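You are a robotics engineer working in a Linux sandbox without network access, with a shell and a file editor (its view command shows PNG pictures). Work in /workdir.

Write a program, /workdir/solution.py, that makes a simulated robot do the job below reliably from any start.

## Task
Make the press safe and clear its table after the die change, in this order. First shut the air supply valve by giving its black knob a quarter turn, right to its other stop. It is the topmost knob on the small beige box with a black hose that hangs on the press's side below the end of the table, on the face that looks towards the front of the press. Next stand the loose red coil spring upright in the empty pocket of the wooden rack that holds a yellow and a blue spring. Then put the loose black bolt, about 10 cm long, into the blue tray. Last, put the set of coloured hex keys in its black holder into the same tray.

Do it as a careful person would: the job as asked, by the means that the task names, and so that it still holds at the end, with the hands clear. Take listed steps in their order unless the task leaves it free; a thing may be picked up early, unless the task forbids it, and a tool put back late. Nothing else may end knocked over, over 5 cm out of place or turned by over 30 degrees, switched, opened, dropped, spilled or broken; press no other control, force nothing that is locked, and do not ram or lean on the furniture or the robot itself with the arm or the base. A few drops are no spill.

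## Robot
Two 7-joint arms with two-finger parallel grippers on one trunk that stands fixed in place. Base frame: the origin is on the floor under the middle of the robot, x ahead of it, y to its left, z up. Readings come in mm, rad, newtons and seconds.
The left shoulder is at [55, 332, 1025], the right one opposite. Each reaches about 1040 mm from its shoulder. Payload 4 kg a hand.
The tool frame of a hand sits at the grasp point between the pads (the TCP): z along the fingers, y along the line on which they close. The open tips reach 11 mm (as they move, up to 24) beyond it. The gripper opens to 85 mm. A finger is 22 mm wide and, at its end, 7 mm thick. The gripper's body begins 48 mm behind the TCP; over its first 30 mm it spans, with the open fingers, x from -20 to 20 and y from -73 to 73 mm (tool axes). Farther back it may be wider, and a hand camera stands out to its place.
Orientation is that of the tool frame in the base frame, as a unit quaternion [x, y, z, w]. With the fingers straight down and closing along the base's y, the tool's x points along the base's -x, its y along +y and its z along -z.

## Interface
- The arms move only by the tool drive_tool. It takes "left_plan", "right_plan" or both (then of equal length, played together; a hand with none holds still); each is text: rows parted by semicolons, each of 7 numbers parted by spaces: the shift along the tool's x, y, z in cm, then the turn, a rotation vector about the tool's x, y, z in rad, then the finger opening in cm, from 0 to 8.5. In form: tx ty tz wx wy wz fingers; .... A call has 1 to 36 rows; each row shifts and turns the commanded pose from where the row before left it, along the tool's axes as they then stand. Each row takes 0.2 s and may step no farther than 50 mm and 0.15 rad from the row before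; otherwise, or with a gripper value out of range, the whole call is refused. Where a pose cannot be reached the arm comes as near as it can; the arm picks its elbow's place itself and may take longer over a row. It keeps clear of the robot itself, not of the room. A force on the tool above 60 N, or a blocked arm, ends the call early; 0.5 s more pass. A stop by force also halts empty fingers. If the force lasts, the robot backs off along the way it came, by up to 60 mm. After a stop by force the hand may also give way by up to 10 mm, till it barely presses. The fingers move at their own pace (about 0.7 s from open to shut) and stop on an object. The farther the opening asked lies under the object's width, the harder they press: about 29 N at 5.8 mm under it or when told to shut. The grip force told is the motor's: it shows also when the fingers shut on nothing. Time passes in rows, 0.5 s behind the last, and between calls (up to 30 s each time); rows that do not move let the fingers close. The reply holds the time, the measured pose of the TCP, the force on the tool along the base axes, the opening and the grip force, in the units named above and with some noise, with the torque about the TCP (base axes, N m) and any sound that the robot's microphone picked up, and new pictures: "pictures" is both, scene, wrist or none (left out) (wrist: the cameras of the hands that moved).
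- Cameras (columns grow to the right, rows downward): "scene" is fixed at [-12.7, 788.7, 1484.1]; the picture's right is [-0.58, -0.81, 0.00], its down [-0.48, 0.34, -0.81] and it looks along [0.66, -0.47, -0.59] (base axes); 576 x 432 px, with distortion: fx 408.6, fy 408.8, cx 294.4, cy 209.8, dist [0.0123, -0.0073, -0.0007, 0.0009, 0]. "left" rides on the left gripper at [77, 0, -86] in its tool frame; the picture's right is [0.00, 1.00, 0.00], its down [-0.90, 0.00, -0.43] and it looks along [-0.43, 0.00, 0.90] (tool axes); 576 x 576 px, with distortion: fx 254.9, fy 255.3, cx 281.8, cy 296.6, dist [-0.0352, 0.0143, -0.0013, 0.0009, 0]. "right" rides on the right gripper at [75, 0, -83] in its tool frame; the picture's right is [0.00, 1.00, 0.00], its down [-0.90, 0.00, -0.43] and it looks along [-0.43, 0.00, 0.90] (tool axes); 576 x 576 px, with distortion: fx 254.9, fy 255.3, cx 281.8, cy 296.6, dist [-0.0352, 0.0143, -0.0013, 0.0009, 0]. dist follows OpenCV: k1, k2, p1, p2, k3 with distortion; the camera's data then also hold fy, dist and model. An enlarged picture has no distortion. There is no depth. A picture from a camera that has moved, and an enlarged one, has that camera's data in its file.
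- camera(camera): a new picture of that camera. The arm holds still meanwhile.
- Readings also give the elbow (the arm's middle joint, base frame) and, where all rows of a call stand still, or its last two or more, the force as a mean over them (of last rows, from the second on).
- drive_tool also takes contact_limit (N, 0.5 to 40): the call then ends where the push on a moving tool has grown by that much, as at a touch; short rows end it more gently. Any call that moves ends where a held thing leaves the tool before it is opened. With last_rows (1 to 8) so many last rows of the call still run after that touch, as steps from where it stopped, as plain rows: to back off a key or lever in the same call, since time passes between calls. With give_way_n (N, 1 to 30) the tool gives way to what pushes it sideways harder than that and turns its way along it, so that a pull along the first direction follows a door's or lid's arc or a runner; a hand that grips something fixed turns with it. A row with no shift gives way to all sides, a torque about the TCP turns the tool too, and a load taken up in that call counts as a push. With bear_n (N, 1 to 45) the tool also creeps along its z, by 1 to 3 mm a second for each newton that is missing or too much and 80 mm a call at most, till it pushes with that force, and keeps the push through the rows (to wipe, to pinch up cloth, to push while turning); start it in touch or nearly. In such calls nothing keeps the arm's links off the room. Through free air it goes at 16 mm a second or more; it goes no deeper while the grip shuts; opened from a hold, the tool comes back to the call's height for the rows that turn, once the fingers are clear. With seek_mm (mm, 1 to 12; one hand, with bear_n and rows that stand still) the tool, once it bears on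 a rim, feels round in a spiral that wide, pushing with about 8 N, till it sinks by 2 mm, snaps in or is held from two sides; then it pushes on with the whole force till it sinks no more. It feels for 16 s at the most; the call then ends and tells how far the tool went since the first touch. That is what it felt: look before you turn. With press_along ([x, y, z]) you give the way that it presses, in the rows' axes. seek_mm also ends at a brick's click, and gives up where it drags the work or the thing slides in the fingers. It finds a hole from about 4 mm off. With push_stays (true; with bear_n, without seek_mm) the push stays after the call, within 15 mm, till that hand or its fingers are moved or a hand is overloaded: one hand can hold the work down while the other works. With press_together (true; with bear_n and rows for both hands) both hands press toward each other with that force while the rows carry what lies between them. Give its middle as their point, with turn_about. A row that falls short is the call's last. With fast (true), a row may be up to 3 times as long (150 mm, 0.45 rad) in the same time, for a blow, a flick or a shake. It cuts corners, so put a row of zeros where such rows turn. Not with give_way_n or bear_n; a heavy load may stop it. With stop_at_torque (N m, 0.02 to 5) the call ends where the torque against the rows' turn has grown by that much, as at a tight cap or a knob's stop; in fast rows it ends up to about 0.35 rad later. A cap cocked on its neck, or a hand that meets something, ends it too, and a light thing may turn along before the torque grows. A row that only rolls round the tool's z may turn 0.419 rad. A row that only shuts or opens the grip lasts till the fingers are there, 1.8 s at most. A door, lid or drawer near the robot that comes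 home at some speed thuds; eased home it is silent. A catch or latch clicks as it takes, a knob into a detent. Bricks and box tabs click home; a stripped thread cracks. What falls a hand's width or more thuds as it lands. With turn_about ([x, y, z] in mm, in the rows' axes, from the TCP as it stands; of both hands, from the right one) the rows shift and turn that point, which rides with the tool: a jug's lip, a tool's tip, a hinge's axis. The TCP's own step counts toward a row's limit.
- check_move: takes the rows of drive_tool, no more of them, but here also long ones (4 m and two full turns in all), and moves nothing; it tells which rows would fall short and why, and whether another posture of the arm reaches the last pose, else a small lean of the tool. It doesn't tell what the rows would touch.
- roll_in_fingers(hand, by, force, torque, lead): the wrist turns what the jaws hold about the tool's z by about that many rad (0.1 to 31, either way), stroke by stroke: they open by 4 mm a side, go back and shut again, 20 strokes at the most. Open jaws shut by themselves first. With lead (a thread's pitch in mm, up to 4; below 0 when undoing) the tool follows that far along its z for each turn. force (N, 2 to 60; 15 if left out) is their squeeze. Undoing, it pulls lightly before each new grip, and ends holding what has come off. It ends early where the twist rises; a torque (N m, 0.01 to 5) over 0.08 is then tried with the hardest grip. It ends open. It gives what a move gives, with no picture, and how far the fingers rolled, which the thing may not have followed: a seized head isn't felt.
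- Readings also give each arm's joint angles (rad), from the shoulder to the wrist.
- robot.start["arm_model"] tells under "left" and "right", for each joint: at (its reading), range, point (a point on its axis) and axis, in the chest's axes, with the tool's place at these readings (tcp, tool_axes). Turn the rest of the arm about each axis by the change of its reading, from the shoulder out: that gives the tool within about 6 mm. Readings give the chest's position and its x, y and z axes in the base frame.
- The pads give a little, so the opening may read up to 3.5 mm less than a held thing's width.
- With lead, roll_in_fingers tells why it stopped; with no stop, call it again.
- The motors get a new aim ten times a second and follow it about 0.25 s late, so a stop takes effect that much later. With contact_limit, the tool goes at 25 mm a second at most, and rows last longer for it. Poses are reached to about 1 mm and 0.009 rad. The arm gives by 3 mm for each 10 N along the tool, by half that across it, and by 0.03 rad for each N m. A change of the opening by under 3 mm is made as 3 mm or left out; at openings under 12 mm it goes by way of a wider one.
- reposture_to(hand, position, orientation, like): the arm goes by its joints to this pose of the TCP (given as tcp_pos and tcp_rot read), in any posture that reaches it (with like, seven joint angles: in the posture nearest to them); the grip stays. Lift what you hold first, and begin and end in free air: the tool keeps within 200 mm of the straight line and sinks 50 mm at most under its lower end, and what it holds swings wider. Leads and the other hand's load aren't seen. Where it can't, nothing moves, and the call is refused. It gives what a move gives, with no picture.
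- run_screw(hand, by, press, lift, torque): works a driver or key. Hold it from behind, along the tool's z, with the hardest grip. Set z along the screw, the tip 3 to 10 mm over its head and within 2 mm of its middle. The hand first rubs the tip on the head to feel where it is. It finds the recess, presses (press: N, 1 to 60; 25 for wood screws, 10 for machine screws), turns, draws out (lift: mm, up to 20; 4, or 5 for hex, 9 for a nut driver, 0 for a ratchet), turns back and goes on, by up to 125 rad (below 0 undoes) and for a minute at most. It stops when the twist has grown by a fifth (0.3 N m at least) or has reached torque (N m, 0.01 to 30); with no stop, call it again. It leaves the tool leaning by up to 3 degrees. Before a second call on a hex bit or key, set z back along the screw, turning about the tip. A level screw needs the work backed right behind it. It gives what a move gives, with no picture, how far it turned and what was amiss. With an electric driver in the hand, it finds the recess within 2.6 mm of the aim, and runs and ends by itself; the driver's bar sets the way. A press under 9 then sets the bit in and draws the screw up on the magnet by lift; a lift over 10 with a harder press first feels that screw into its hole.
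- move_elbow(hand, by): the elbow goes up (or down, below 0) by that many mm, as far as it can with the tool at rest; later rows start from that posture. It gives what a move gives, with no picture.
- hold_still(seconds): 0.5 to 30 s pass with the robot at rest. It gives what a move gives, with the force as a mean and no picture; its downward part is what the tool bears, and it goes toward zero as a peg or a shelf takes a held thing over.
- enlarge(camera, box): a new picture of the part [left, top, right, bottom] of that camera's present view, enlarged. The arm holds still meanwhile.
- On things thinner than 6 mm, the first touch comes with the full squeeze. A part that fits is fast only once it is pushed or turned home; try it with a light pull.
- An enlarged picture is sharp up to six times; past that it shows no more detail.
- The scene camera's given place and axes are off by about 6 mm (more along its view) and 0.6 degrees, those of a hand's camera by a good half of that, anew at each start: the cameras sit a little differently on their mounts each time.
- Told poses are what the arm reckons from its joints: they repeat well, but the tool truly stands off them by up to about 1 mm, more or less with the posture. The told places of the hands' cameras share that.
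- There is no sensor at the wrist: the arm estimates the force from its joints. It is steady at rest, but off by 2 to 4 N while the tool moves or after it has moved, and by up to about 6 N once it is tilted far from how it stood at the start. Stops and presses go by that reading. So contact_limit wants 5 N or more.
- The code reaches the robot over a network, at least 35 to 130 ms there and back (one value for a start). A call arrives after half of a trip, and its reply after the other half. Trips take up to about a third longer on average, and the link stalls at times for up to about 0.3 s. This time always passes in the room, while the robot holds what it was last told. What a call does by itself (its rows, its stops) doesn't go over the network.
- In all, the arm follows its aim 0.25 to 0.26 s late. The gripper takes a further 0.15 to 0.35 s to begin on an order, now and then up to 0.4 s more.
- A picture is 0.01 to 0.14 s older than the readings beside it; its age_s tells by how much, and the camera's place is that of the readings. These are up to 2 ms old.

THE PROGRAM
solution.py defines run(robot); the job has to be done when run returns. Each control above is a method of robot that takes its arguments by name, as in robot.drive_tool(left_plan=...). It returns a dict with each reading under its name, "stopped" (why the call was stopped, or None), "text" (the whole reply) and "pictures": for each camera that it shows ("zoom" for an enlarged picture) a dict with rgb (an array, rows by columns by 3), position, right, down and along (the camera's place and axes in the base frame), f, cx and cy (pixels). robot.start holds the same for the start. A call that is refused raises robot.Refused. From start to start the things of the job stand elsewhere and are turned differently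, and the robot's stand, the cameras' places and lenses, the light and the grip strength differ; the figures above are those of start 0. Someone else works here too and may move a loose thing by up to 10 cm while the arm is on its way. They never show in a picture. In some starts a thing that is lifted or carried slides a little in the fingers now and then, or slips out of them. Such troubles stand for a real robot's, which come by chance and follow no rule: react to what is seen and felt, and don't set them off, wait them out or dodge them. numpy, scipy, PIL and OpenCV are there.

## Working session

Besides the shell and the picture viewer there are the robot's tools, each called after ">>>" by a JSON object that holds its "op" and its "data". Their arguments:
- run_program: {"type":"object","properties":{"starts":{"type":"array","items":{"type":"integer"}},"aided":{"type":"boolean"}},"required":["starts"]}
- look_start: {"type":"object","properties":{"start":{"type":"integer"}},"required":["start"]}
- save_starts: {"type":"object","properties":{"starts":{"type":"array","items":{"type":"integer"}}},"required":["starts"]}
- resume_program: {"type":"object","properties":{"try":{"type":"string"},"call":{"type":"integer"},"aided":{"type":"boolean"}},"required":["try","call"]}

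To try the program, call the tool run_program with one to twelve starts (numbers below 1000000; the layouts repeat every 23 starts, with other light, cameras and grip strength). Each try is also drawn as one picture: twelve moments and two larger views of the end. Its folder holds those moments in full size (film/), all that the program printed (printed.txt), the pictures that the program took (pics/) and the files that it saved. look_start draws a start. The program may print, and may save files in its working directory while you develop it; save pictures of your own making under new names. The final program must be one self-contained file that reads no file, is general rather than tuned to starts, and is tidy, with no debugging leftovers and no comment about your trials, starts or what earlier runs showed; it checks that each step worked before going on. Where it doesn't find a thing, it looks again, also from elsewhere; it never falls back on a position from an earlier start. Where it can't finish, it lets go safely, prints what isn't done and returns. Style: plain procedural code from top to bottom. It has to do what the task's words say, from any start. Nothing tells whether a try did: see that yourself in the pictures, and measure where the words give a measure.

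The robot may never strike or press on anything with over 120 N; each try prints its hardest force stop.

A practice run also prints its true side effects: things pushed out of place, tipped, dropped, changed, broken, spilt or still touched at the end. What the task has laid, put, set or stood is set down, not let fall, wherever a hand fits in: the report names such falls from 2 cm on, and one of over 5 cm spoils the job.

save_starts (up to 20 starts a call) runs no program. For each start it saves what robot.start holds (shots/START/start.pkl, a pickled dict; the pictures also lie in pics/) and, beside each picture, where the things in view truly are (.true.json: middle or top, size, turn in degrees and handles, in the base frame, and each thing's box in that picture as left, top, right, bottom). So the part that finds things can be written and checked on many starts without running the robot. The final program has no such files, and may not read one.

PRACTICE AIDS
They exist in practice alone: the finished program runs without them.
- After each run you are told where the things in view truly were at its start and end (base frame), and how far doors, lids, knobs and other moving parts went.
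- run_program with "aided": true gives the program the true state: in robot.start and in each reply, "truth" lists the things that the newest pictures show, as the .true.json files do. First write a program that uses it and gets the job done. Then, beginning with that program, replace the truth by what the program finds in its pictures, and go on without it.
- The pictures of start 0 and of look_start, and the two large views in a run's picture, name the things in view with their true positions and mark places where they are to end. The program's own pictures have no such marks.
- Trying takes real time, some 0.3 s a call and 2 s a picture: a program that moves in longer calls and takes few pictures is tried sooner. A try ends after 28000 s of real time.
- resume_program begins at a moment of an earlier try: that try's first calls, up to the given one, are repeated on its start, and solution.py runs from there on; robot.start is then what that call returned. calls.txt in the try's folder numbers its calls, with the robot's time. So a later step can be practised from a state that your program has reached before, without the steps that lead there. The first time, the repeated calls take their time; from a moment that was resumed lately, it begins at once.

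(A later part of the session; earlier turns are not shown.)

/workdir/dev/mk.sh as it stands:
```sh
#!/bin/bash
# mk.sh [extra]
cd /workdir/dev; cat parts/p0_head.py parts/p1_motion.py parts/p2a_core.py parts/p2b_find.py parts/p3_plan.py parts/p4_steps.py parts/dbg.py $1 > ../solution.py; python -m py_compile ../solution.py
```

```bash
cd /workdir/dev; cat parts/p4_steps.py parts/dbg.py tumble.py
```

```text
# ---------------------------------------------------------------- looking round

def overlook(spot, length):
    """A view of a spot on the table from as steeply above as a hand can get, or None."""
    for tilt, hand in product(np.radians(np.arange(20, 61, 5)), sorted(HANDS, key=lambda h: np.linalg.norm(spot - shoulder(h)))):
        x, y, _ = spot - shoulder(hand)
        pose = make_pose(spot, pointing(np.arctan2(y, x), tilt)) @ shift(-77, 0, 86 - length)
        if stretch(hand, pose) < 700 and balls_gap(pose, hand_balls(85), room_solids())[0] > 50:
            joints = best_posture(hand, [pose, pose], room_solids())
            if joints is not None:
                bring(hand, joints, 85)
                return look(hand)
    return None


def apart(name, a, b):
    """How far the points of a thing lie apart in two poses, at most."""
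    points = thing_balls(name)[:, :3] if name != "rack" else [(-POCKET_PITCH, 0, 0), (POCKET_PITCH, 0, 0)]
    return np.linalg.norm(apply(a, points) - apply(b, points), axis=1).max()


def renew(name, pose):
    """Take a new pose for a thing; what lies in the tray goes along with it."""
    things = state.things
    for rider in riders(things) if name == "tray" else ():
        things[rider] = pose @ np.linalg.inv(things[name]) @ things[rider]
    things[name] = pose
    if name in state.fallen:
        state.fallen[name] = middle(name, pose)
        if pose[2, 2] > 0.99:
            del state.fallen[name]


def take_stock(needed):
    """Look over the table for the loose things, and from other places for the needed ones that did not show."""
    things, missing = state.things, ["rack", "tray", "spring", "keys", "bolt"]
    spots = [(apply(state.press, (x, y, TABLE_Z)), length) for x, y, length in VANTAGES]
    spots[1:1] = [(place, 260) for name, place in state.fallen.items() if name in needed]
    for spot, length in spots:
        view = overlook(spot, length)
        for name in list(missing) if view else ():
            seen = locate(name, view, things.get(name))
            if name in riders(things) and (seen is None or not in_tray(name, {**things, name: seen})):
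                seen = things[name]
            if seen is not None:
                missing.remove(name)
                if name not in things or apart(name, seen, things[name]) > MOVED:
                    renew(name, seen)
        if not set(missing) & set(needed):
            return
    raise Trouble("could not find the " + " and the ".join(name for name in missing if name in needed))


def survey():
    """Calibrate the hands' cameras and find the press, looking farther to the sides if need be."""
    for hand in HANDS:
        park(hand)
        set_fingers(hand, 85)
    views = calibrate("left") + calibrate("right")
    state.press = find_press(views)
    if state.press is None:
        state.press = find_press([glance(view, (0.2, pan, 0)) for view, pan in zip(views, (0.3, -0.3, 0.3, -0.3))])
    if state.press is None:
        raise Trouble("could not find the press's table")


# ---------------------------------------------------------------- handling

def close_in(plan):
    """Bring the hand near to a thing, looking at it on the way. False if it is not where the plan has it."""
    name, hand, things = plan.name, plan.hand, state.things
    planned = things[name]
    bring(hand, plan.joints, plan.open)
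    for back in (HOVER, NEAR):
        drive(hand, [backed(things[name] @ plan.before, back)], step=25)
        state.tag = f"{name} back {back:.0f}"
        seen = locate(name, look(hand), things[name])
        if seen is not None:
            renew(name, seen)
        if seen is None or apart(name, seen, planned) > MOVED:
            drive(hand, [backed(planned @ plan.before, HOVER)], step=25)
            return False
    return True


def holds(plan):
    squeezes = state.reading[plan.hand + "_gripper_force"] > 8
    return squeezes and abs(opening(plan.hand) - plan.shut) < min(12, plan.shut - 1)


def grasp(plan):
    """Go the last bit and shut the fingers. False if something was in the way or they hold nothing."""
    if drive(plan.hand, [state.things[plan.name] @ plan.before], step=10, contact_limit=10):
        return False
    set_fingers(plan.hand, 0)
    return holds(plan)


def lower(hand, place):
    """Let the tool down on a place until it meets something. Gives how far above the place it stopped."""
    if not drive(hand, [shift(z=10) @ place], step=10, contact_limit=8):
        drive(hand, [shift(z=-10) @ place], step=2, contact_limit=6)
    return tool_pose(hand)[2, 3] - place[2, 3]


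def at_height(pose, height):
    return shift(z=height - pose[2, 3]) @ pose


def set_down(plan, anchor):
    """Lower the held thing on its goal, which goes with the anchor. False, with the hand up again, where it won't go."""
    name, hand, things, goal = plan.name, plan.hand, state.things, plan.goal
    if anchor:
        state.tag = f"{name} over"
        view = behind(look(hand), thing_solids(name, tool_pose(hand) @ np.linalg.inv(plan.after)))
        seen = locate(anchor, view, things[anchor])
        if seen is None or apart(anchor, seen, things[anchor]) > MOVED:
            return False
        goal = seen @ np.linalg.inv(things[anchor]) @ goal
        renew(anchor, seen)
    for x, y in NUDGES if anchor == "rack" else NUDGES[:1]:
        place = make_pose(state.press[:3, :3] @ (x, y, 0)) @ goal @ plan.after
        drive(hand, [at_height(place, tool_pose(hand)[2, 3])], step=10)
        if lower(hand, place) < 14 or not holds(plan):
            things[name] = goal
            return True
        drive(hand, [shift(z=8) @ tool_pose(hand)])
    drive(hand, [at_height(tool_pose(hand), plan.height)], step=20)
    return False


def carry(plan):
    """Lift the held thing, take it over to its goal and set it down; failing that, set it down where it was."""
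    hand, pick, origin = plan.hand, tool_pose(plan.hand), state.things[plan.name]
    after = {**state.things, plan.name: plan.goal}
    anchor = "rack" if plan.name == "spring" and in_pocket(after) else "tray" if plan.name in riders(after) else None
    stop = (drive(hand, [at_height(pick, plan.height)], step=20)
            or drive(hand, [at_height(plan.goal @ plan.after, plan.height)], step=30))
    if holds(plan) and (stop or not set_down(plan, anchor)) and holds(plan):
        drive(hand, [at_height(pick, plan.height)], step=30)
        if holds(plan):
            lower(hand, pick)
    if not holds(plan):
        state.things[plan.name] = make_pose((tool_pose(hand) - pick)[:3, 3] * (1, 1, 0)) @ origin


def slide(plan):
    """Draw the held tray over the table, tipped back a little so that its front does not catch in the slots."""
    hand = plan.hand
    start = tool_pose(hand) @ np.linalg.inv(plan.after)
    ahead = unit((plan.goal - start)[:3, 3] * (1, 1, 0))
    tip = twist(0.04 * np.cross(ahead, (0, 0, 1)))
    rears = [make_pose(pose[:3, 3] - ahead * (np.abs(ahead @ pose[:3, :2]) @ (TRAY_SIZE[:2] / 2 - 12))) for pose in (start, plan.goal)]
    tipped = [rear @ tip @ np.linalg.inv(rear) @ pose @ plan.after for rear, pose in zip(rears, (start, plan.goal))]
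    drive(hand, tipped[:1], swing=0.02)
    drive(hand, tipped[1:], step=8, contact_limit=9)
    back = tool_pose(hand) @ np.linalg.inv(plan.after)
    renew("tray", make_pose((*back[:2, 3], TABLE_Z), turn("z", heading(back))))
    drive(hand, [state.things["tray"] @ plan.after], swing=0.02)


def drag(plan):
    """Put the fingertips on top of the keys and draw them along."""
    hand, start = plan.hand, state.things[plan.name] @ plan.before
    if not drive(hand, [shift(z=14) @ start], step=10, contact_limit=10) and abs(lower(hand, start)) < 8:
        goal = at_height(plan.goal @ plan.before, tool_pose(hand)[2, 3])
        drive(hand, [goal], step=4, swing=0.04, bear_n=10, press_along=(-start[2, :3]).tolist())
        state.things[plan.name] = plan.goal


def perform(plan):
    """Carry out a plan, leave the hand clear and see where the thing has got to. False if it is not in sight."""
    name, hand, things = plan.name, plan.hand, state.things
    if name == "tray" and state.tray_home is None:
        state.tray_home = things[name]
    if plan.after is None:
        drag(plan)
    elif grasp(plan):
        (slide if name == "tray" else carry)(plan)
    if plan.after is not None and state.width[hand] == 0 and opening(hand) > 1:
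        set_fingers(hand, opening(hand) + RELEASE)
    drive(hand, [backed(tool_pose(hand), 90)], step=25)
    set_fingers(hand, 85)
    if name != "tray":
        state.fallen[name] = middle(name, things[name])
    state.tag = f"{name} left"
    seen = locate(name, look(hand), things[name])
    if seen is not None:
        renew(name, seen)
    elif name != "tray":
        del things[name]


def work(needed, done, choose):
    """Make the chosen moves, looking over the table between them, until the step is seen to be done."""
    state.tag = "stock"
    take_stock(needed)
    for _ in range(16):
        if done(state.things):
            return
        plan = choose(state.things)
        note(plan)
        if not plan:
            raise Trouble("no hand can reach it")
        before = state.things[plan.name]
        if close_in(plan):
            perform(plan)
        elif state.things[plan.name] is not before:
            continue
        if not (all(name in state.things for name in needed) and done(state.things)):
            state.tag = "stock"
            take_stock(needed)
    if not done(state.things):
        raise Trouble("too many attempts failed")


# ---------------------------------------------------------------- the job

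def turn_knob(hand, grip):
    """Roll the gripped knob until its stop is felt."""
    for _ in range(4):
        rolled = -heading(np.linalg.inv(grip) @ tool_pose(hand))
        stop = drive(hand, [grip @ spin("z", -min(max(rolled + 0.2, 1.75), 2.0))], swing=0.05, stop_at_torque=0.5)
        rolled = -heading(np.linalg.inv(grip) @ tool_pose(hand))
        note(("knob", round(np.degrees(rolled)), stop and stop[:60]))
        if stop and rolled > KNOB_OPEN - KNOB_SHUT:
            return


def shut_valve():
    state.tag = "stock"
    take_stock(())
    knob = state.press @ shift(z=KNOB_Z)
    hand, lean, joints = plan_valve(knob)
    bring(hand, joints, 35)
    start, turned = tool_pose(hand), False
    for back in (HOVER, NEAR, 80, NEAR, 100, NEAR, 70, NEAR):
        drive(hand, [knob_grip(knob, KNOB_OPEN, lean) @ shift(z=-back)], 35, step=25)
        state.tag = f"valve back {back:.0f}"
        seen = find_knob(look(hand), knob)
        if seen is None:
            continue
        knob, angle = seen
        if turned and abs(angle - KNOB_SHUT) < np.radians(5):
            drive(hand, [start], step=25)
            return
        grip = knob_grip(knob, angle, lean)
        if back == NEAR and not drive(hand, [grip @ shift(z=-25), grip], step=10, contact_limit=10):
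            if set_fingers(hand, 11) > 12:
                turn_knob(hand, knob_grip(knob, KNOB_OPEN, lean))
                turned = True
            set_fingers(hand, 35)
        if back == NEAR:
            drive(hand, [tool_pose(hand) @ shift(z=-NEAR)], step=25)
    drive(hand, [start], step=25)
    raise Trouble("the knob was not seen at its other stop")


def rack_spring():
    work(("rack", "spring"), in_pocket, plan_spring)


def put_in_tray(name):
    work(("tray", name), lambda things: in_tray(name, things), lambda things: plan_into_tray(name, things))


def put_tray_back():
    if state.tray_home is not None:
        work(("tray",), lambda things: apart("tray", things["tray"], state.tray_home) < 30, plan_tray_back)


def run(robot):
    begin(robot)
    steps = [("shutting the air valve", shut_valve),
             ("standing the red spring in the rack", rack_spring),
             ("putting the bolt into the tray", lambda: put_in_tray("bolt")),
             ("putting the hex keys into the tray", lambda: put_in_tray("keys"))]
    try:
        state.tag = "survey"
        survey()
        while steps:
            steps[0][1]()
            steps.pop(0)
    except Trouble as trouble:
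        print(f"Not done: {'; '.join(what for what, _ in steps)}. Reason: {trouble}.")
    try:
        put_tray_back()
    except Trouble as trouble:
        print(f"Not done: sliding the tray back to its place. Reason: {trouble}.")
    try:
        for hand in HANDS:
            park(hand)
    except Trouble as trouble:
        print(f"Not done: parking the hands. Reason: {trouble}.")


# ---- development only
import json, time, pickle
np.set_printoptions(precision=2, suppress=True, linewidth=200)
NAMES={'die spring':'spring','short slot bolt':'bolt','parts tray':'tray','hex key set':'keys'}
TILT={}
def truth_things(truth):
    out={}
    for t in truth:
        if t['name'] in NAMES and NAMES[t['name']] not in out and 'foot_top_z' in t:
            c=np.array(t['centre'],float); c[2]=t['foot_top_z'][0]
            out[NAMES[t['name']]]=make_pose(c,turn('z',np.radians(t['yaw'])))
            TILT[NAMES[t['name']]]=t
        if t['name']=='free spring pocket':
            out['rack']=make_pose(t['top'],turn('z',np.radians(t['yaw']-90)))@shift(POCKET_PITCH,0,-11)
    return out
def truth_press(truth):
    pk=[t for t in truth if t['name']=='free spring pocket'][0]
    R=turn('z',np.radians(pk['yaw']-90))
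    return make_pose(np.array(pk['top'])-R@np.array([138.6,-310,911]),R)
def dlog(*a):
    if getattr(state,'ncall',0): print(*a,file=open('debug.txt','a'))
def note(p):
    if isinstance(p,SimpleNamespace):
        kind='drag' if p.after is None else 'move'
        tool=state.things[p.name]@p.before
        t=f"{kind}-{p.name}/{p.hand[0]}/c{p.cost:.0f}/t{np.degrees(np.arccos(-tool[2,2])):.0f}"
        print(t,end=' '); dlog('PLAN',t,'from',state.things[p.name][:3,3],'to',p.goal[:3,3])
    else: dlog('NOTE',p)
_call=call
LOG=[]
def call(control,**a):
    try:
        r=_call(control,**a)
    except state.robot.Refused as e:
        print('REFUSED',control,e); dlog('REFUSED',control,e); raise
    if 'truth' in r: state.truth=r['truth']
    state.ncall=getattr(state,'ncall',0)+1
    if r.get('pictures'):
        LOG.append(dict(call=state.ncall,tag=getattr(state,'tag',''),truth=r.get('truth'),reading=dict(state.reading),time=r.get('time_s'),
             things=dict(state.things),mount=dict(state.mount),press=state.press,pictures={k:{a:b for a,b in v.items() if a!='rgb'} for k,v in r['pictures'].items()}))
        pickle.dump(LOG,open('log.pkl','wb'))
        dlog(f"  [{state.ncall}] picture",getattr(state,'tag',''),*[f"{k} {middle(k,v).round()} {np.degrees(heading(v)):.0f}" for k,v in truth_things(r.get('truth') or []).items() if k==getattr(state,'tag','').split(' ')[0]])
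    if r['stopped'] and 'left the tool' in r['stopped']: print('SLIP',end=' ')
    if control=='reposture_to' and r['stopped']: print('STOP',r['stopped'],tool_pose(a['hand'])[:3,3],a['position'])
    if control in('drive_tool','reposture_to'):
        h=a.get('hand') or ('left' if 'left_plan' in a else 'right')
        if control=='drive_tool' or r['stopped']:
            p=tool_pose(h)[:3,3]
            dlog(f"  [{state.ncall}] {r['time_s']:.1f} {control[:5]} {h[0]} {p.round(1)} w{opening(h)} g{r[h+'_gripper_force']} F{r[h+'_wrist_force']}",(r['stopped'] or '')[:90],r.get('sound','') or '')
    return r

_locate=locate
def locate(name,view,guess=None):
    t=time.process_time(); r=_locate(name,view,guess)
    T=truth_things(getattr(state,'truth',None) or []).get(name); err=''
    if r is not None and T is not None:
        D=np.linalg.inv(T)@r; d=(middle(name,r)-middle(name,T))@T[:3,:3]; y=np.degrees(wrap(heading(D),{'spring':1e-6,'bolt':np.pi/2,'tray':np.pi}.get(name,2*np.pi)))
        tilt=TILT.get(name,{}).get('tilt',0)
        if tilt>8: d=middle(name,r)-TILT[name]['centre']; y=0
        err=f"err {d[0]:.1f} {d[1]:.1f} {d[2]:.1f} yaw {y:.1f}"+(' BAD' if np.linalg.norm(d)>10 or abs(y)>10 else '')+(f' tilt {tilt}' if tilt>8 else '')
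    dlog(f"     locate {name}",[round(float(s),2) for s,p in state.found if p is not None],None if r is None else (middle(name,r).round().tolist(),round(np.degrees(heading(r))),'up %.1f'%r[2,2]),err,'' if r is None or guess is None else 'moved %.0f'%apart(name,r,guess),'%.1fs'%(time.process_time()-t))
    return r
_find_press=find_press
def find_press(views):
    r=_find_press(views); state.ncall=getattr(state,'ncall',0)
    dlog('     press',None if r is None else (r[:2,3],np.degrees(heading(r)).round(2)),np.ravel(state.found) if r is not None else '',[(m[:3,3],np.degrees(Rotation.from_matrix(m[:3,:3]).as_rotvec())) for m in state.mount.values()])
    return r
_find_knob=find_knob
def find_knob(view,guess):
    r=_find_knob(view,guess); dlog('     knob',None if r is None else (r[0][:3,3],np.degrees(r[1]).round(1)),state.found); return r

_carry=carry
DONE=set()
def carry(plan):
    name,h,things=plan.name,plan.hand,state.things
    if name in DONE: return _carry(plan)
    DONE.add(name); rng=state.rng
    mode={'spring':rng.choice(['slot','flat'],p=[.3,.7]),'bolt':'slot','keys':rng.choice(['slot','flat'],p=[.3,.7])}[name]
    x,y,yaw=grid(SLOTS[0]+np.array([-17,-12,12,17]) if mode=='slot' else np.array([130,160,290,320]),np.arange(-220,40,20),np.radians(np.arange(0,360,15)) if name!='keys' or mode=='flat' else np.radians([80,90,100,260,270,280]))
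    goals=state.press@make_pose(np.column_stack([x,y,0*x+TABLE_Z]),turn('z',yaw))
    gaps=balls_gap(goals,thing_balls(name),room_solids((name,'table')),70.)
    tilt=rng.uniform(.05,.2,len(x)) if mode=='slot' else rng.uniform(.6,.85,len(x))
    a=rng.uniform(0,2*np.pi,len(x))
    ax=goals[:,:3,0]*np.sign(a-np.pi)[:,None] if name=='keys' else np.column_stack([np.cos(a),np.sin(a),0*a])
    c=make_pose(middle(name,goals))
    tools=shift(z=80 if mode=='slot' or name=='keys' else 30)@c@twist(ax*tilt[:,None])@np.linalg.inv(c)@goals@plan.after
    cost=tool_cost(h,tools,(85,),room_solids((name,)))+rng.random(len(x))+np.where(gaps>35,20/np.maximum(gaps,1),np.inf)+np.linalg.norm((tools-tool_pose(h))[:,:3,:3],axis=(1,2))
    k=np.argmin(cost)
    if not np.isfinite(cost[k]): print('nodrop',end=' '); return _carry(plan)
    top=max(plan.height,tool_pose(h)[2,3]+60,tools[k][2,3])
    drive(h,[at_height(tool_pose(h),top)],step=20)
    if not holds(plan): return
    drive(h,[at_height(tools[k],top),tools[k]])
    set_fingers(h,85); things[name]=goals[k]
    state.tag=f'{name} dropped'; call('hold_still',seconds=1.5); look(h)
    t=[t for t in state.truth if NAMES.get(t['name'])==name]
    print(f'<{name} {mode}',t and t[0].get('tilt',0),end='> ')
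def shut_valve():
    state.rng=np.random.default_rng(int(state.robot.start['pictures']['scene']['rgb'].sum())%100000)
```

```bash
cd /workdir/dev; ./mk.sh; cd ../runs; ls 023_start69; grep -n "PLAN\|locate bolt\|dropped" 023_start69/debug.txt | cut -c1-220 | sed -n 1,60p
```

```text
calls.txt
debug.txt
film
film.png
log.pkl
pics
printed.txt
solution.py
20:     locate bolt [0.68] ([495.0, 516.0, 950.0], 33, 'up 1.0') err -0.2 -1.7 0.0 yaw 2.1  1.3s
21:PLAN move-spring/l/c2/t30 from [846.85 349.46 900.  ] to [829.87 181.05 911.5 ]
34:  [34] picture spring dropped spring [762. 287. 938.] -24
44:     locate bolt [0.76] ([495.0, 516.0, 950.0], 32, 'up 1.0') err -0.7 -2.3 0.0 yaw 1.4 moved 1 0.4s
45:PLAN move-spring/l/c5/t20 from [781.14 328.86 918.  ] to [776.13 280.73 918.  ]
66:     locate bolt [0.78] ([495.0, 516.0, 950.0], 33, 'up 1.0') err -0.3 -2.3 0.0 yaw 1.5 moved 1 0.3s
67:PLAN move-spring/l/c3/t15 from [785.16 305.66 918.  ] to [829.87 181.05 911.5 ]
94:     locate bolt [0.79] ([495.0, 516.0, 950.0], 32, 'up 1.0') err -0.6 -2.0 0.0 yaw 1.3 moved 1 0.3s
95:PLAN move-bolt/l/c5/t30 from [494.56 515.67 900.  ] to [772.67 617.3  904.  ]
99:     locate bolt [0.83] ([494.0, 516.0, 950.0], 31, 'up 1.0') err 0.2 -1.5 0.0 yaw -0.3 moved 1 0.3s
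102:     locate bolt [0.84] ([494.0, 516.0, 950.0], 31, 'up 1.0') err -0.2 -1.5 0.0 yaw -0.1 moved 0 0.3s
108:  [92] picture bolt dropped bolt [741. 394. 884.] 12
112:     locate bolt [0.18, 0.34, 0.14, 0.24, 0.21] None   3.6s
118:     locate bolt [0.36, 0.18, 0.15, 0.16] None   3.1s
120:     locate bolt [0.33, 0.21, 0.15, 0.19] None   2.8s
122:     locate bolt [0.3, 0.27, 0.19, 0.23] None   3.1s
124:     locate bolt [0.28, 0.24, 0.19, 0.23] None   2.6s
126:     locate bolt [0.31, 0.21, 0.2, 0.19] None   3.2s
128:     locate bolt [0.33, 0.17, 0.18, 0.21] None   2.9s
130:     locate bolt [0.31, 0.3, 0.27, 0.29] ([702.0, 393.0, 916.0], 154, 'up -0.2') err -38.9 -1.1 26.5 yaw 0.0 BAD tilt 132  3.2s
131:PLAN move-bolt/l/c4/t5 from [657.8  414.72 923.32] to [681.67 245.57 923.32]
135:     locate bolt [0.33, 0.19, 0.2, 0.19, 0.25] None   3.3s
143:     locate bolt [0.34, 0.22, 0.2, 0.13, 0.17] None   3.1s
145:     locate bolt [0.41, 0.21, 0.22, 0.18, 0.19] None   3.2s
147:     locate bolt [0.32, 0.23, 0.24, 0.19, 0.22] None   3.4s
149:     locate bolt [0.25, 0.22, 0.23, 0.18, 0.23] None   3.5s
151:     locate bolt [0.33, 0.27, 0.31, 0.22, 0.18] ([618.0, 318.0, 916.0], -146, 'up -0.2') err -123.3 -76.3 26.5 yaw 0.0 BAD tilt 132 moved 153 3.2s
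152:PLAN move-bolt/l/c4/t5 from [576.94 289.86 923.32] to [681.67 245.57 923.32]
156:     locate bolt [0.28, 0.15, 0.17, 0.18, 0.2] None   2.9s
164:     locate bolt [0.35, 0.14, 0.19, 0.13, 0.2] None   2.9s
166:     locate bolt [0.33, 0.11, 0.21, 0.18, 0.23] None   2.6s
168:     locate bolt [0.28, 0.15, 0.28, 0.2, 0.22] None   2.9s
170:     locate bolt [0.24, 0.11, 0.14, 0.18, 0.24] None   2.6s
172:     locate bolt [0.31, 0.39, 0.32, 0.21, 0.21] ([616.0, 318.0, 916.0], -144, 'up -0.2') err -124.8 -75.7 26.5 yaw 0.0 BAD tilt 132 moved 3 2.9s
173:PLAN move-bolt/l/c4/t5 from [576.94 289.86 923.32] to [681.67 245.57 923.32]
177:     locate bolt [0.28, 0.15, 0.16, 0.18, 0.2] None   3.0s
185:     locate bolt [0.35, 0.12, 0.15, 0.13, 0.2] None   3.2s
187:     locate bolt [0.33, 0.11, 0.21, 0.18, 0.24] None   2.8s
189:     locate bolt [0.29, 0.14, 0.3, 0.19, 0.21] ([548.0, 417.0, 916.0], 147, 'up -0.2') err -192.5 23.2 26.5 yaw 0.0 BAD tilt 132 moved 169 3.2s
190:PLAN move-bolt/l/c4/t5 from [506.87 443.83 923.32] to [681.67 245.57 923.32]
194:     locate bolt [0.32, 0.11, 0.14, 0.18, 0.16] None   2.9s
202:     locate bolt [0.34, 0.11, 0.13, 0.13, 0.15] None   3.0s
204:     locate bolt [0.29, 0.1, 0.14, 0.18, 0.21] None   2.7s
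206:     locate bolt [0.3, 0.39, 0.35, 0.18, 0.18] ([534.0, 427.0, 916.0], 150, 'up -0.2') err -207.0 32.9 26.5 yaw 0.0 BAD tilt 132 moved 18 3.4s
207:PLAN move-bolt/l/c4/t5 from [491.22 451.64 923.32] to [681.67 245.57 923.32]
211:     locate bolt [0.36, 0.12, 0.15, 0.18, 0.15] None   2.8s
219:     locate bolt [0.36, 0.11, 0.12, 0.13, 0.15] None   3.3s
221:     locate bolt [0.28, 0.1, 0.15, 0.14, 0.22] None   2.5s
223:     locate bolt [0.3, 0.38, 0.35, 0.18, 0.18] ([545.0, 420.0, 916.0], 148, 'up -0.2') err -195.6 25.6 26.5 yaw 0.0 BAD tilt 132 moved 14 3.1s
224:PLAN move-bolt/l/c4/t5 from [503.43 445.66 923.32] to [681.67 245.57 923.32]
228:     locate bolt [0.31, 0.12, 0.15, 0.17, 0.16] None   2.5s
236:     locate bolt [0.36, 0.1, 0.15, 0.13, 0.17] None   2.8s
238:     locate bolt [0.27, 0.09, 0.15, 0.18, 0.22] None   2.4s
240:     locate bolt [0.31, 0.38, 0.35, 0.18, 0.2] ([545.0, 420.0, 916.0], 147, 'up -0.2') err -195.5 26.2 26.5 yaw 0.0 BAD tilt 132 moved 1 2.9s
241:PLAN move-bolt/l/c4/t5 from [503.43 445.66 923.32] to [681.67 245.57 923.32]
245:     locate bolt [0.33, 0.11, 0.15, 0.18, 0.16] None   2.6s
253:     locate bolt [0.35, 0.1, 0.13, 0.13, 0.15] None   3.2s
255:     locate bolt [0.29, 0.09, 0.15, 0.18, 0.22] None   2.5s
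257:     locate bolt [0.3, 0.39, 0.35, 0.19, 0.2] ([546.0, 420.0, 916.0], 148, 'up -0.2') err -194.5 25.9 26.5 yaw 0.0 BAD tilt 132 moved 1 3.0s
258:PLAN move-bolt/l/c4/t5 from [503.43 445.66 923.32] to [681.67 245.57 923.32]
```

```bash
cd /workdir/runs; awk '/bolt dropped/{f=1} f' 023_start72/debug.txt | cut -c1-200 | grep -v "locate \(rack\|tray\|spring\|keys\)" | sed -n 1,70p
```

```text
  [75] picture bolt dropped bolt [ 824. -194.  935.] 159
  [76] 143.9 drive r [ 751.9 -300.9 1150.8] w85.2 g0.0 F[0.5, 0.2, -0.1]  
  [77] 144.7 drive r [ 751.9 -300.7 1151.1] w85.2 g0.1 F[0.4, 0.3, 0.0]  
  [78] picture bolt left bolt [ 824. -194.  935.] 159
     locate bolt [0.23, 0.36, 0.38, 0.32, 0.29] ([834.0, -182.0, 916.0], 84, 'up -0.2') err 10.0 11.6 0.5 yaw 0.0 BAD tilt 99 moved 163 3.2s
  [81] picture stock
     locate bolt [0.31, 0.47, 0.45, 0.26, 0.27] ([833.0, -177.0, 916.0], 68, 'up -0.2') err 9.4 16.7 0.5 yaw 0.0 BAD tilt 99 moved 13 3.5s
PLAN move-bolt/r/c7/t51 from [ 851.66 -131.41  923.32] to [ 740.63 -232.3   923.32]
  [82] 162.5 drive r [ 661.3 -215.2 1196.7] w66.0 g0.1 F[0.7, 0.9, -0.8]  
  [85] 168.5 drive r [ 757.8 -231.9 1046.6] w66.0 g0.0 F[-0.3, 0.0, 1.0]  
  [86] picture bolt back 130 bolt [ 824. -194.  935.] 159
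     locate bolt [0.32, 0.42, 0.4, 0.29, 0.3] ([829.0, -183.0, 916.0], 69, 'up -0.2') err 4.7 11.2 0.5 yaw 0.0 BAD tilt 99 moved 8 3.4s
  [87] 173.3 drive r [ 785.5 -223.1  975. ] w66.0 g0.1 F[-0.3, 0.5, -0.1]  
  [88] picture bolt back 50 bolt [ 824. -194.  935.] 159
     locate bolt [0.28, 0.44, 0.45, 0.25, 0.27] ([824.0, -194.0, 916.0], -117, 'up -0.2') err 0.3 -0.2 0.5 yaw 0.0 tilt 99 moved 102 3.3s
  [89] 178.1 drive r [ 757.6 -231.7 1047.1] w66.0 g0.1 F[0.4, 0.6, -0.4]  
PLAN move-bolt/r/c5/t35 from [ 802.21 -238.34  923.32] to [ 643.58 -270.18  923.32]
  [92] 188.7 drive r [ 788.7 -265.  1054.6] w66.0 g0.0 F[0.6, -1.2, -0.6]  
  [93] picture bolt back 130 bolt [ 824. -194.  935.] 159
     locate bolt [0.34, 0.48, 0.35, 0.26, 0.27] ([822.0, -195.0, 916.0], -113, 'up -0.2') err -1.8 -0.9 0.5 yaw 0.0 tilt 99 moved 5 3.4s
  [94] 193.6 drive r [ 801.3 -244.7  978.7] w66.0 g0.2 F[-0.3, -0.1, 1.1]  
  [95] picture bolt back 50 bolt [ 824. -194.  935.] 159
     locate bolt [0.35, 0.49, 0.38, 0.23, 0.23] ([822.0, -194.0, 916.0], -114, 'up -0.2') err -1.9 -0.1 0.5 yaw 0.0 tilt 99 moved 1 4.0s
  [96] 200.4 drive r [ 806.1 -230.3  929.3] w66.0 g0.0 F[0.2, -0.2, 0.5]  
  [97] 202.2 drive r [ 806.3 -230.9  930.3] w42.0 g22.0 F[-0.1, 0.0, 0.6]  
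  [98] 203.4 drive r [ 806.3 -231.   930.2] w58.8 g0.0 F[0.1, 0.3, 0.3]  
  [99] 204.8 drive r [ 795.5 -255.6 1016.2] w58.8 g0.0 F[1.7, -1.0, 0.1]  
  [100] 206.0 drive r [ 795.6 -255.5 1016.1] w85.2 g0.0 F[0.9, -0.6, 0.1]  
  [101] picture bolt left bolt [ 823. -192.  937.] 157
     locate bolt [0.35, 0.5, 0.37, 0.27, 0.24] ([821.0, -193.0, 916.0], -114, 'up -0.2') err -1.8 -0.7 0.5 yaw 0.0 tilt 99 moved 2 3.3s
  [103] picture stock
     locate bolt [0.32, 0.5, 0.36, 0.25, 0.24] ([824.0, -194.0, 916.0], -114, 'up -0.2') err 0.7 -1.5 0.5 yaw 0.0 tilt 99 moved 3 3.4s
PLAN move-bolt/r/c8/t37 from [ 801.39 -237.96  923.32] to [ 645.25 -257.96  923.32]
  [104] 229.1 drive r [ 661.1 -215.8 1196.6] w44.4 g0.0 F[1.8, 0.6, -1.0]  
  [106] 233.1 drive r [ 777.7 -185.7 1054.6] w44.4 g0.1 F[-0.2, 0.8, -0.6]  
  [107] picture bolt back 130 bolt [ 823. -192.  937.] 157
     locate bolt [0.31, 0.54, 0.47, 0.22, 0.26] ([823.0, -193.0, 916.0], -115, 'up -0.2') err 0.2 -0.7 0.5 yaw 0.0 tilt 99 moved 3 3.4s
  [108] 238.2 drive r [ 803.7 -180.   978.2] w44.4 g0.1 F[0.2, 1.1, 0.3]  
  [109] picture bolt back 50 bolt [ 823. -192.  937.] 157
     locate bolt [0.34, 0.56, 0.49, 0.23, 0.23] ([823.0, -192.0, 916.0], -115, 'up -0.2') err 0.1 -0.3 0.5 yaw 0.0 tilt 99 moved 1 3.7s
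  [110] 244.5 drive r [ 819.9 -178.4  930.4] w44.4 g0.0 F[-1.2, 0.3, 1.0]  
  [111] 246.4 drive r [ 820.2 -179.3  932.3] w16.1 g21.9 F[-0.3, -0.2, 2.2]  
  [112] 248.1 drive r [ 819.8 -178.4  961.2] w15.6 g21.6 F[0.0, 1.5, -3.8]  
  [113] 250.8 drive r [ 702.3 -234.4  960.4] w15.6 g21.7 F[-0.3, 0.3, -1.4]  
  [114] 251.5 drive r [ 701.2 -234.   960.5] w15.6 g21.6 F[-0.6, -0.1, -1.6]  
  [115] 252.8 drive r [ 701.9 -233.7  941.6] w15.6 g22.1 F[1.0, -0.2, 2.1]  
  [116] 254.7 drive r [ 701.8 -232.7  936. ] w15.6 g21.8 F[0.2, -0.4, 0.4] stopped in row 7 (right hand): the force on the tool changed by as much as was asked; the  
  [117] 255.9 drive r [ 702.1 -233.9  936.6] w31.9 g0.1 F[0.0, 0.3, 0.0]  
  [118] 257.2 drive r [ 681.5 -217.3 1022.8] w31.9 g0.0 F[0.4, 0.9, -0.1]  
  [119] 258.8 drive r [ 681.6 -217.5 1022.3] w85.2 g0.0 F[0.3, 0.9, -0.3]  
  [120] picture bolt left bolt [ 694. -245.  937.] 96
     locate bolt [0.54] ([654.0, -697.0, 950.0], -10, 'up 1.0') err -40.3 -452.1 34.0 yaw 0.0 BAD tilt 99 moved 476 1.2s
  [122] picture stock
     locate bolt [0.23, 0.33] None   1.5s
  [124] picture stock
     locate bolt [0.14, 0.34] None   1.2s
  [126] picture stock
     locate bolt [0.19, 0.27] None   1.3s
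  [128] picture stock
     locate bolt [0.19, 0.33] None   1.5s
  [130] picture stock
     locate bolt [0.19, 0.37] None   1.2s
  [132] picture stock
     locate bolt [0.18, 0.34] None   1.6s
```

>>> {"op": "run_program", "data": {"starts": [36,37,38,39,40,41,42,43,44,45], "aided": true}}

```text
start 36: the program ran to its end; ended at 469 s after 207 calls; force stops 0; side effects: none; picture: runs/024_start36/film.png
truly, at the start (base frame, mm): air supply valve middle [626.0, -87.0, 533.0], turned to 45.0 degrees (shut -45.0, open 45.0); die spring middle [773.0, -325.0, 945.0], turned 114.0 degrees; free spring pocket top [765.0, -410.0, 911.0], turned 90.0 degrees; short slot bolt middle [739.0, -105.0, 950.0], turned 110.0 degrees; parts tray middle [1019.0, -10.0, 937.0], turned 74.0 degrees; hex key set middle [985.0, -260.0, 914.0], turned -165.0 degrees
truly, at the end (base frame, mm): air supply valve middle [626.0, -87.0, 533.0], turned to -45.0 degrees (shut -45.0, open 45.0); die spring middle [763.0, -409.0, 957.0], turned 107.0 degrees; free spring pocket top [765.0, -410.0, 911.0], turned 90.0 degrees; short slot bolt middle [960.0, -18.0, 954.0], turned 110.0 degrees; parts tray middle [1023.0, -12.0, 937.0], turned 74.0 degrees; hex key set middle [1056.0, -9.0, 918.0], turned -157.0 degrees
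truly, parts that move: air supply valve turns from -45 (shut) to 45 (open) degrees: 45 at the start, -45 to 45 on the way, -45 at the end
move-spring/r/c2/t30 move-bolt/r/c6/t55 SLIP move-bolt/r/c6/t55 move-keys/r/c4/t50 move-tray/l/c4/t60 move-keys/r/c6/t35 SLIP move-keys/r/c6/t35 move-tray/l/c4/t60

start 37: the program ran to its end; ended at 707 s after 253 calls; force stops 0; side effects: none; picture: runs/024_start37/film.png
truly, at the start (base frame, mm): air supply valve middle [626.0, -136.0, 533.0], turned to 45.0 degrees (shut -45.0, open 45.0); die spring middle [907.0, -317.0, 945.0], turned 18.0 degrees; free spring pocket top [765.0, -460.0, 911.0], turned 90.0 degrees; short slot bolt middle [769.0, -21.0, 950.0], turned -78.0 degrees; parts tray middle [999.0, -48.0, 937.0], turned 9.0 degrees; hex key set middle [1033.0, -410.0, 914.0], turned -157.0 degrees
truly, at the end (base frame, mm): air supply valve middle [626.0, -136.0, 533.0], turned to -45.0 degrees (shut -45.0, open 45.0); die spring middle [766.0, -462.0, 957.0], turned 14.0 degrees; free spring pocket top [765.0, -460.0, 911.0], turned 90.0 degrees; short slot bolt middle [987.0, -112.0, 954.0], turned -92.0 degrees; parts tray middle [999.0, -48.0, 937.0], turned 9.0 degrees; hex key set middle [1033.0, -410.0, 914.0], turned -157.0 degrees
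truly, parts that move: air supply valve turns from -45 (shut) to 45 (open) degrees: 45 at the start, -45 to 45 on the way, -45 at the end
move-spring/r/c2/t40 move-bolt/r/c5/t60 drag-keys/r/c5/t64 drag-keys/r/c5/t64 drag-keys/r/c5/t64 drag-keys/r/c5/t64 drag-keys/r/c5/t64 drag-keys/r/c5/t64 drag-keys/r/c5/t64 drag-keys/r/c5/t64 drag-keys/r/c5/t64 drag-keys/r/c5/t64 drag-keys/r/c5/t64 drag-keys/r/c5/t64 drag-keys/r/c5/t64 drag-keys/r/c5/t64 drag-keys/r/c5/t64 drag-keys/r/c5/t64 Not done: putting the hex keys into the tray. Reason: too many attempts failed.

start 38: the program ran to its end; ended at 364 s after 174 calls; force stops 0; side effects: none; picture: runs/024_start38/film.png
truly, at the start (base frame, mm): air supply valve middle [626.0, -86.0, 533.0], turned to 45.0 degrees (shut -45.0, open 45.0); die spring middle [727.0, -317.0, 945.0], turned 88.0 degrees; free spring pocket top [765.0, -410.0, 911.0], turned 90.0 degrees; short slot bolt middle [801.0, -27.0, 950.0], turned 152.0 degrees; parts tray middle [939.0, -39.0, 937.0], turned 179.0 degrees; hex key set middle [821.0, -243.0, 914.0], turned -85.0 degrees
truly, at the end (base frame, mm): air supply valve middle [626.0, -86.0, 533.0], turned to -45.0 degrees (shut -45.0, open 45.0); die spring middle [764.0, -411.0, 957.0], turned 83.0 degrees; free spring pocket top [765.0, -410.0, 911.0], turned 90.0 degrees; short slot bolt middle [911.0, -99.0, 954.0], turned 159.0 degrees; parts tray middle [938.0, -39.0, 937.0], turned 178.0 degrees; hex key set middle [939.0, -9.0, 918.0], turned -172.0 degrees
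truly, parts that move: air supply valve turns from -45 (shut) to 45 (open) degrees: 45 at the start, -45 to 45 on the way, -45 at the end
move-spring/r/c2/t30 move-bolt/r/c5/t45 move-keys/r/c6/t45 move-tray/l/c3/t55 move-keys/r/c6/t35 move-tray/l/c3/t50

start 39: the program ran to its end; ended at 465 s after 188 calls; force stops 0; side effects: none; picture: runs/024_start39/film.png
truly, at the start (base frame, mm): air supply valve middle [626.0, -137.0, 533.0], turned to 45.0 degrees (shut -45.0, open 45.0); die spring middle [726.0, -361.0, 945.0], turned 120.0 degrees; free spring pocket top [764.0, -460.0, 911.0], turned 90.0 degrees; short slot bolt middle [789.0, -148.0, 950.0], turned -38.0 degrees; parts tray middle [1004.0, -53.0, 937.0], turned -48.0 degrees; hex key set middle [1054.0, -427.0, 914.0], turned -36.0 degrees
truly, at the end (base frame, mm): air supply valve middle [626.0, -137.0, 533.0], turned to -45.0 degrees (shut -45.0, open 45.0); die spring middle [763.0, -461.0, 957.0], turned 104.0 degrees; free spring pocket top [764.0, -460.0, 911.0], turned 90.0 degrees; short slot bolt middle [949.0, -77.0, 954.0], turned -35.0 degrees; parts tray middle [1006.0, -52.0, 937.0], turned -47.0 degrees; hex key set middle [1038.0, -43.0, 918.0], turned 4.0 degrees
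truly, parts that move: air supply valve turns from -45 (shut) to 45 (open) degrees: 45 at the start, -45 to 45 on the way, -45 at the end
move-spring/r/c2/t30 move-bolt/r/c5/t50 move-keys/r/c8/t65 move-tray/r/c4/t55 move-keys/r/c6/t35 move-tray/r/c4/t55 move-tray/r/c4/t55

start 40: the program ran to its end; ended at 377 s after 180 calls; force stops 0; side effects: none; picture: runs/024_start40/film.png
truly, at the start (base frame, mm): air supply valve middle [626.0, -37.0, 533.0], turned to 45.0 degrees (shut -45.0, open 45.0); die spring middle [887.0, -279.0, 945.0], turned 133.0 degrees; free spring pocket top [765.0, -360.0, 911.0], turned 90.0 degrees; short slot bolt middle [705.0, 38.0, 950.0], turned 116.0 degrees; parts tray middle [910.0, 33.0, 937.0], turned -81.0 degrees; hex key set middle [743.0, -242.0, 914.0], turned -116.0 degrees
truly, at the end (base frame, mm): air supply valve middle [626.0, -37.0, 533.0], turned to -45.0 degrees (shut -45.0, open 45.0); die spring middle [765.0, -361.0, 957.0], turned 152.0 degrees; free spring pocket top [765.0, -360.0, 911.0], turned 90.0 degrees; short slot bolt middle [848.0, 46.0, 954.0], turned 120.0 degrees; parts tray middle [912.0, 33.0, 937.0], turned -81.0 degrees; hex key set middle [944.0, 38.0, 918.0], turned -131.0 degrees
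truly, parts that move: air supply valve turns from -45 (shut) to 45 (open) degrees: 45 at the start, -45 to 45 on the way, -45 at the end
move-spring/r/c2/t40 move-bolt/l/c5/t35 move-tray/r/c3/t50 move-keys/r/c6/t35 move-tray/r/c3/t30 move-keys/r/c6/t30 move-tray/r/c3/t50

start 41: the program ran to its end; ended at 248 s after 109 calls; force stops 0; side effects: none; picture: runs/024_start41/film.png
truly, at the start (base frame, mm): air supply valve middle [504.0, 311.0, 533.0], turned to 45.0 degrees (shut -45.0, open 45.0); die spring middle [691.0, 316.0, 945.0], turned -122.0 degrees; free spring pocket top [831.0, 180.0, 911.0], turned 135.0 degrees; short slot bolt middle [690.0, 529.0, 950.0], turned 75.0 degrees; parts tray middle [793.0, 699.0, 937.0], turned -7.0 degrees; hex key set middle [754.0, 388.0, 914.0], turned 88.0 degrees
truly, at the end (base frame, mm): air supply valve middle [504.0, 311.0, 533.0], turned to -45.0 degrees (shut -45.0, open 45.0); die spring middle [831.0, 180.0, 957.0], turned -98.0 degrees; free spring pocket top [831.0, 180.0, 911.0], turned 135.0 degrees; short slot bolt middle [777.0, 763.0, 954.0], turned 83.0 degrees; parts tray middle [793.0, 699.0, 937.0], turned -7.0 degrees; hex key set middle [793.0, 685.0, 918.0], turned 13.0 degrees
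truly, parts that move: air supply valve turns from -45 (shut) to 45 (open) degrees: 45 at the start, -45 to 45 on the way, -45 at the end
move-spring/l/c2/t30 move-bolt/l/c5/t35 move-keys/l/c6/t30

start 42: the program ran to its end; ended at 211 s after 107 calls; force stops 0; side effects: none; picture: runs/024_start42/film.png
truly, at the start (base frame, mm): air supply valve middle [504.0, 311.0, 533.0], turned to 45.0 degrees (shut -45.0, open 45.0); die spring middle [649.0, 290.0, 945.0], turned 128.0 degrees; free spring pocket top [831.0, 180.0, 911.0], turned 135.0 degrees; short slot bolt middle [695.0, 493.0, 950.0], turned 99.0 degrees; parts tray middle [770.0, 667.0, 937.0], turned 54.0 degrees; hex key set middle [914.0, 421.0, 914.0], turned 177.0 degrees
truly, at the end (base frame, mm): air supply valve middle [504.0, 311.0, 533.0], turned to -45.0 degrees (shut -45.0, open 45.0); die spring middle [829.0, 179.0, 957.0], turned 150.0 degrees; free spring pocket top [831.0, 180.0, 911.0], turned 135.0 degrees; short slot bolt middle [707.0, 685.0, 954.0], turned 142.0 degrees; parts tray middle [770.0, 667.0, 937.0], turned 54.0 degrees; hex key set middle [795.0, 649.0, 918.0], turned -126.0 degrees
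truly, parts that move: air supply valve turns from -45 (shut) to 45 (open) degrees: 45 at the start, -45 to 45 on the way, -45 at the end; main switch turns from -45 (shut) to 45 (open) degrees: 45 at the start, 45 to 45 on the way, 45 at the end
move-spring/l/c2/t30 move-bolt/l/c5/t30 move-keys/l/c5/t35

start 43: the program ran to its end; ended at 429 s after 190 calls; force stops 0; side effects: none; picture: runs/024_start43/film.png
truly, at the start (base frame, mm): air supply valve middle [576.0, -136.0, 533.0], turned to 45.0 degrees (shut -45.0, open 45.0); die spring middle [666.0, -344.0, 945.0], turned 66.0 degrees; free spring pocket top [715.0, -460.0, 911.0], turned 90.0 degrees; short slot bolt middle [721.0, -185.0, 950.0], turned 148.0 degrees; parts tray middle [1008.0, -53.0, 937.0], turned 98.0 degrees; hex key set middle [913.0, -278.0, 914.0], turned -52.0 degrees
truly, at the end (base frame, mm): air supply valve middle [576.0, -136.0, 533.0], turned to -45.0 degrees (shut -45.0, open 45.0); die spring middle [713.0, -460.0, 957.0], turned 58.0 degrees; free spring pocket top [715.0, -460.0, 911.0], turned 90.0 degrees; short slot bolt middle [952.0, -86.0, 954.0], turned 149.0 degrees; parts tray middle [1008.0, -52.0, 937.0], turned 97.0 degrees; hex key set middle [1040.0, -63.0, 918.0], turned -22.0 degrees
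truly, parts that move: air supply valve turns from -45 (shut) to 45 (open) degrees: 45 at the start, -45 to 45 on the way, -45 at the end
move-spring/r/c2/t30 move-bolt/r/c6/t50 move-keys/r/c5/t50 move-tray/r/c4/t60 move-keys/r/c6/t40 move-tray/r/c4/t60 move-tray/r/c4/t60

start 44: the program ran to its end; ended at 215 s after 106 calls; force stops 0; side effects: none; picture: runs/024_start44/film.png
truly, at the start (base frame, mm): air supply valve middle [469.0, 347.0, 533.0], turned to 45.0 degrees (shut -45.0, open 45.0); die spring middle [654.0, 333.0, 945.0], turned 135.0 degrees; free spring pocket top [795.0, 216.0, 911.0], turned 135.0 degrees; short slot bolt middle [595.0, 436.0, 950.0], turned -164.0 degrees; parts tray middle [715.0, 739.0, 937.0], turned 115.0 degrees; hex key set middle [745.0, 408.0, 914.0], turned 7.0 degrees
truly, at the end (base frame, mm): air supply valve middle [469.0, 347.0, 533.0], turned to -45.0 degrees (shut -45.0, open 45.0); die spring middle [796.0, 214.0, 957.0], turned 164.0 degrees; free spring pocket top [795.0, 216.0, 911.0], turned 135.0 degrees; short slot bolt middle [673.0, 691.0, 954.0], turned -155.0 degrees; parts tray middle [715.0, 739.0, 937.0], turned 115.0 degrees; hex key set middle [749.0, 740.0, 918.0], turned 5.0 degrees
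truly, parts that move: air supply valve turns from -45 (shut) to 45 (open) degrees: 45 at the start, -45 to 45 on the way, -45 at the end
move-spring/l/c2/t30 move-bolt/l/c5/t30 move-keys/l/c5/t30

start 45: the program ran to its end; ended at 414 s after 181 calls; force stops 0; side effects: none; picture: runs/024_start45/film.png
truly, at the start (base frame, mm): air supply valve middle [576.0, -137.0, 533.0], turned to 45.0 degrees (shut -45.0, open 45.0); die spring middle [855.0, -364.0, 945.0], turned 161.0 degrees; free spring pocket top [714.0, -460.0, 911.0], turned 90.0 degrees; short slot bolt middle [723.0, -102.0, 950.0], turned 170.0 degrees; parts tray middle [903.0, -43.0, 937.0], turned 11.0 degrees; hex key set middle [943.0, -428.0, 914.0], turned 49.0 degrees
truly, at the end (base frame, mm): air supply valve middle [576.0, -137.0, 533.0], turned to -45.0 degrees (shut -45.0, open 45.0); die spring middle [713.0, -457.0, 957.0], turned 165.0 degrees; free spring pocket top [714.0, -460.0, 911.0], turned 90.0 degrees; short slot bolt middle [859.0, 9.0, 954.0], turned -167.0 degrees; parts tray middle [894.0, -44.0, 937.0], turned 11.0 degrees; hex key set middle [900.0, -77.0, 918.0], turned 14.0 degrees
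truly, parts that move: air supply valve turns from -45 (shut) to 45 (open) degrees: 45 at the start, -45 to 45 on the way, -45 at the end
move-spring/r/c2/t35 move-bolt/r/c5/t45 drag-keys/r/c5/t40 move-keys/r/c5/t50 move-tray/r/c3/t45 move-keys/r/c5/t30 move-tray/r/c3/t40
```

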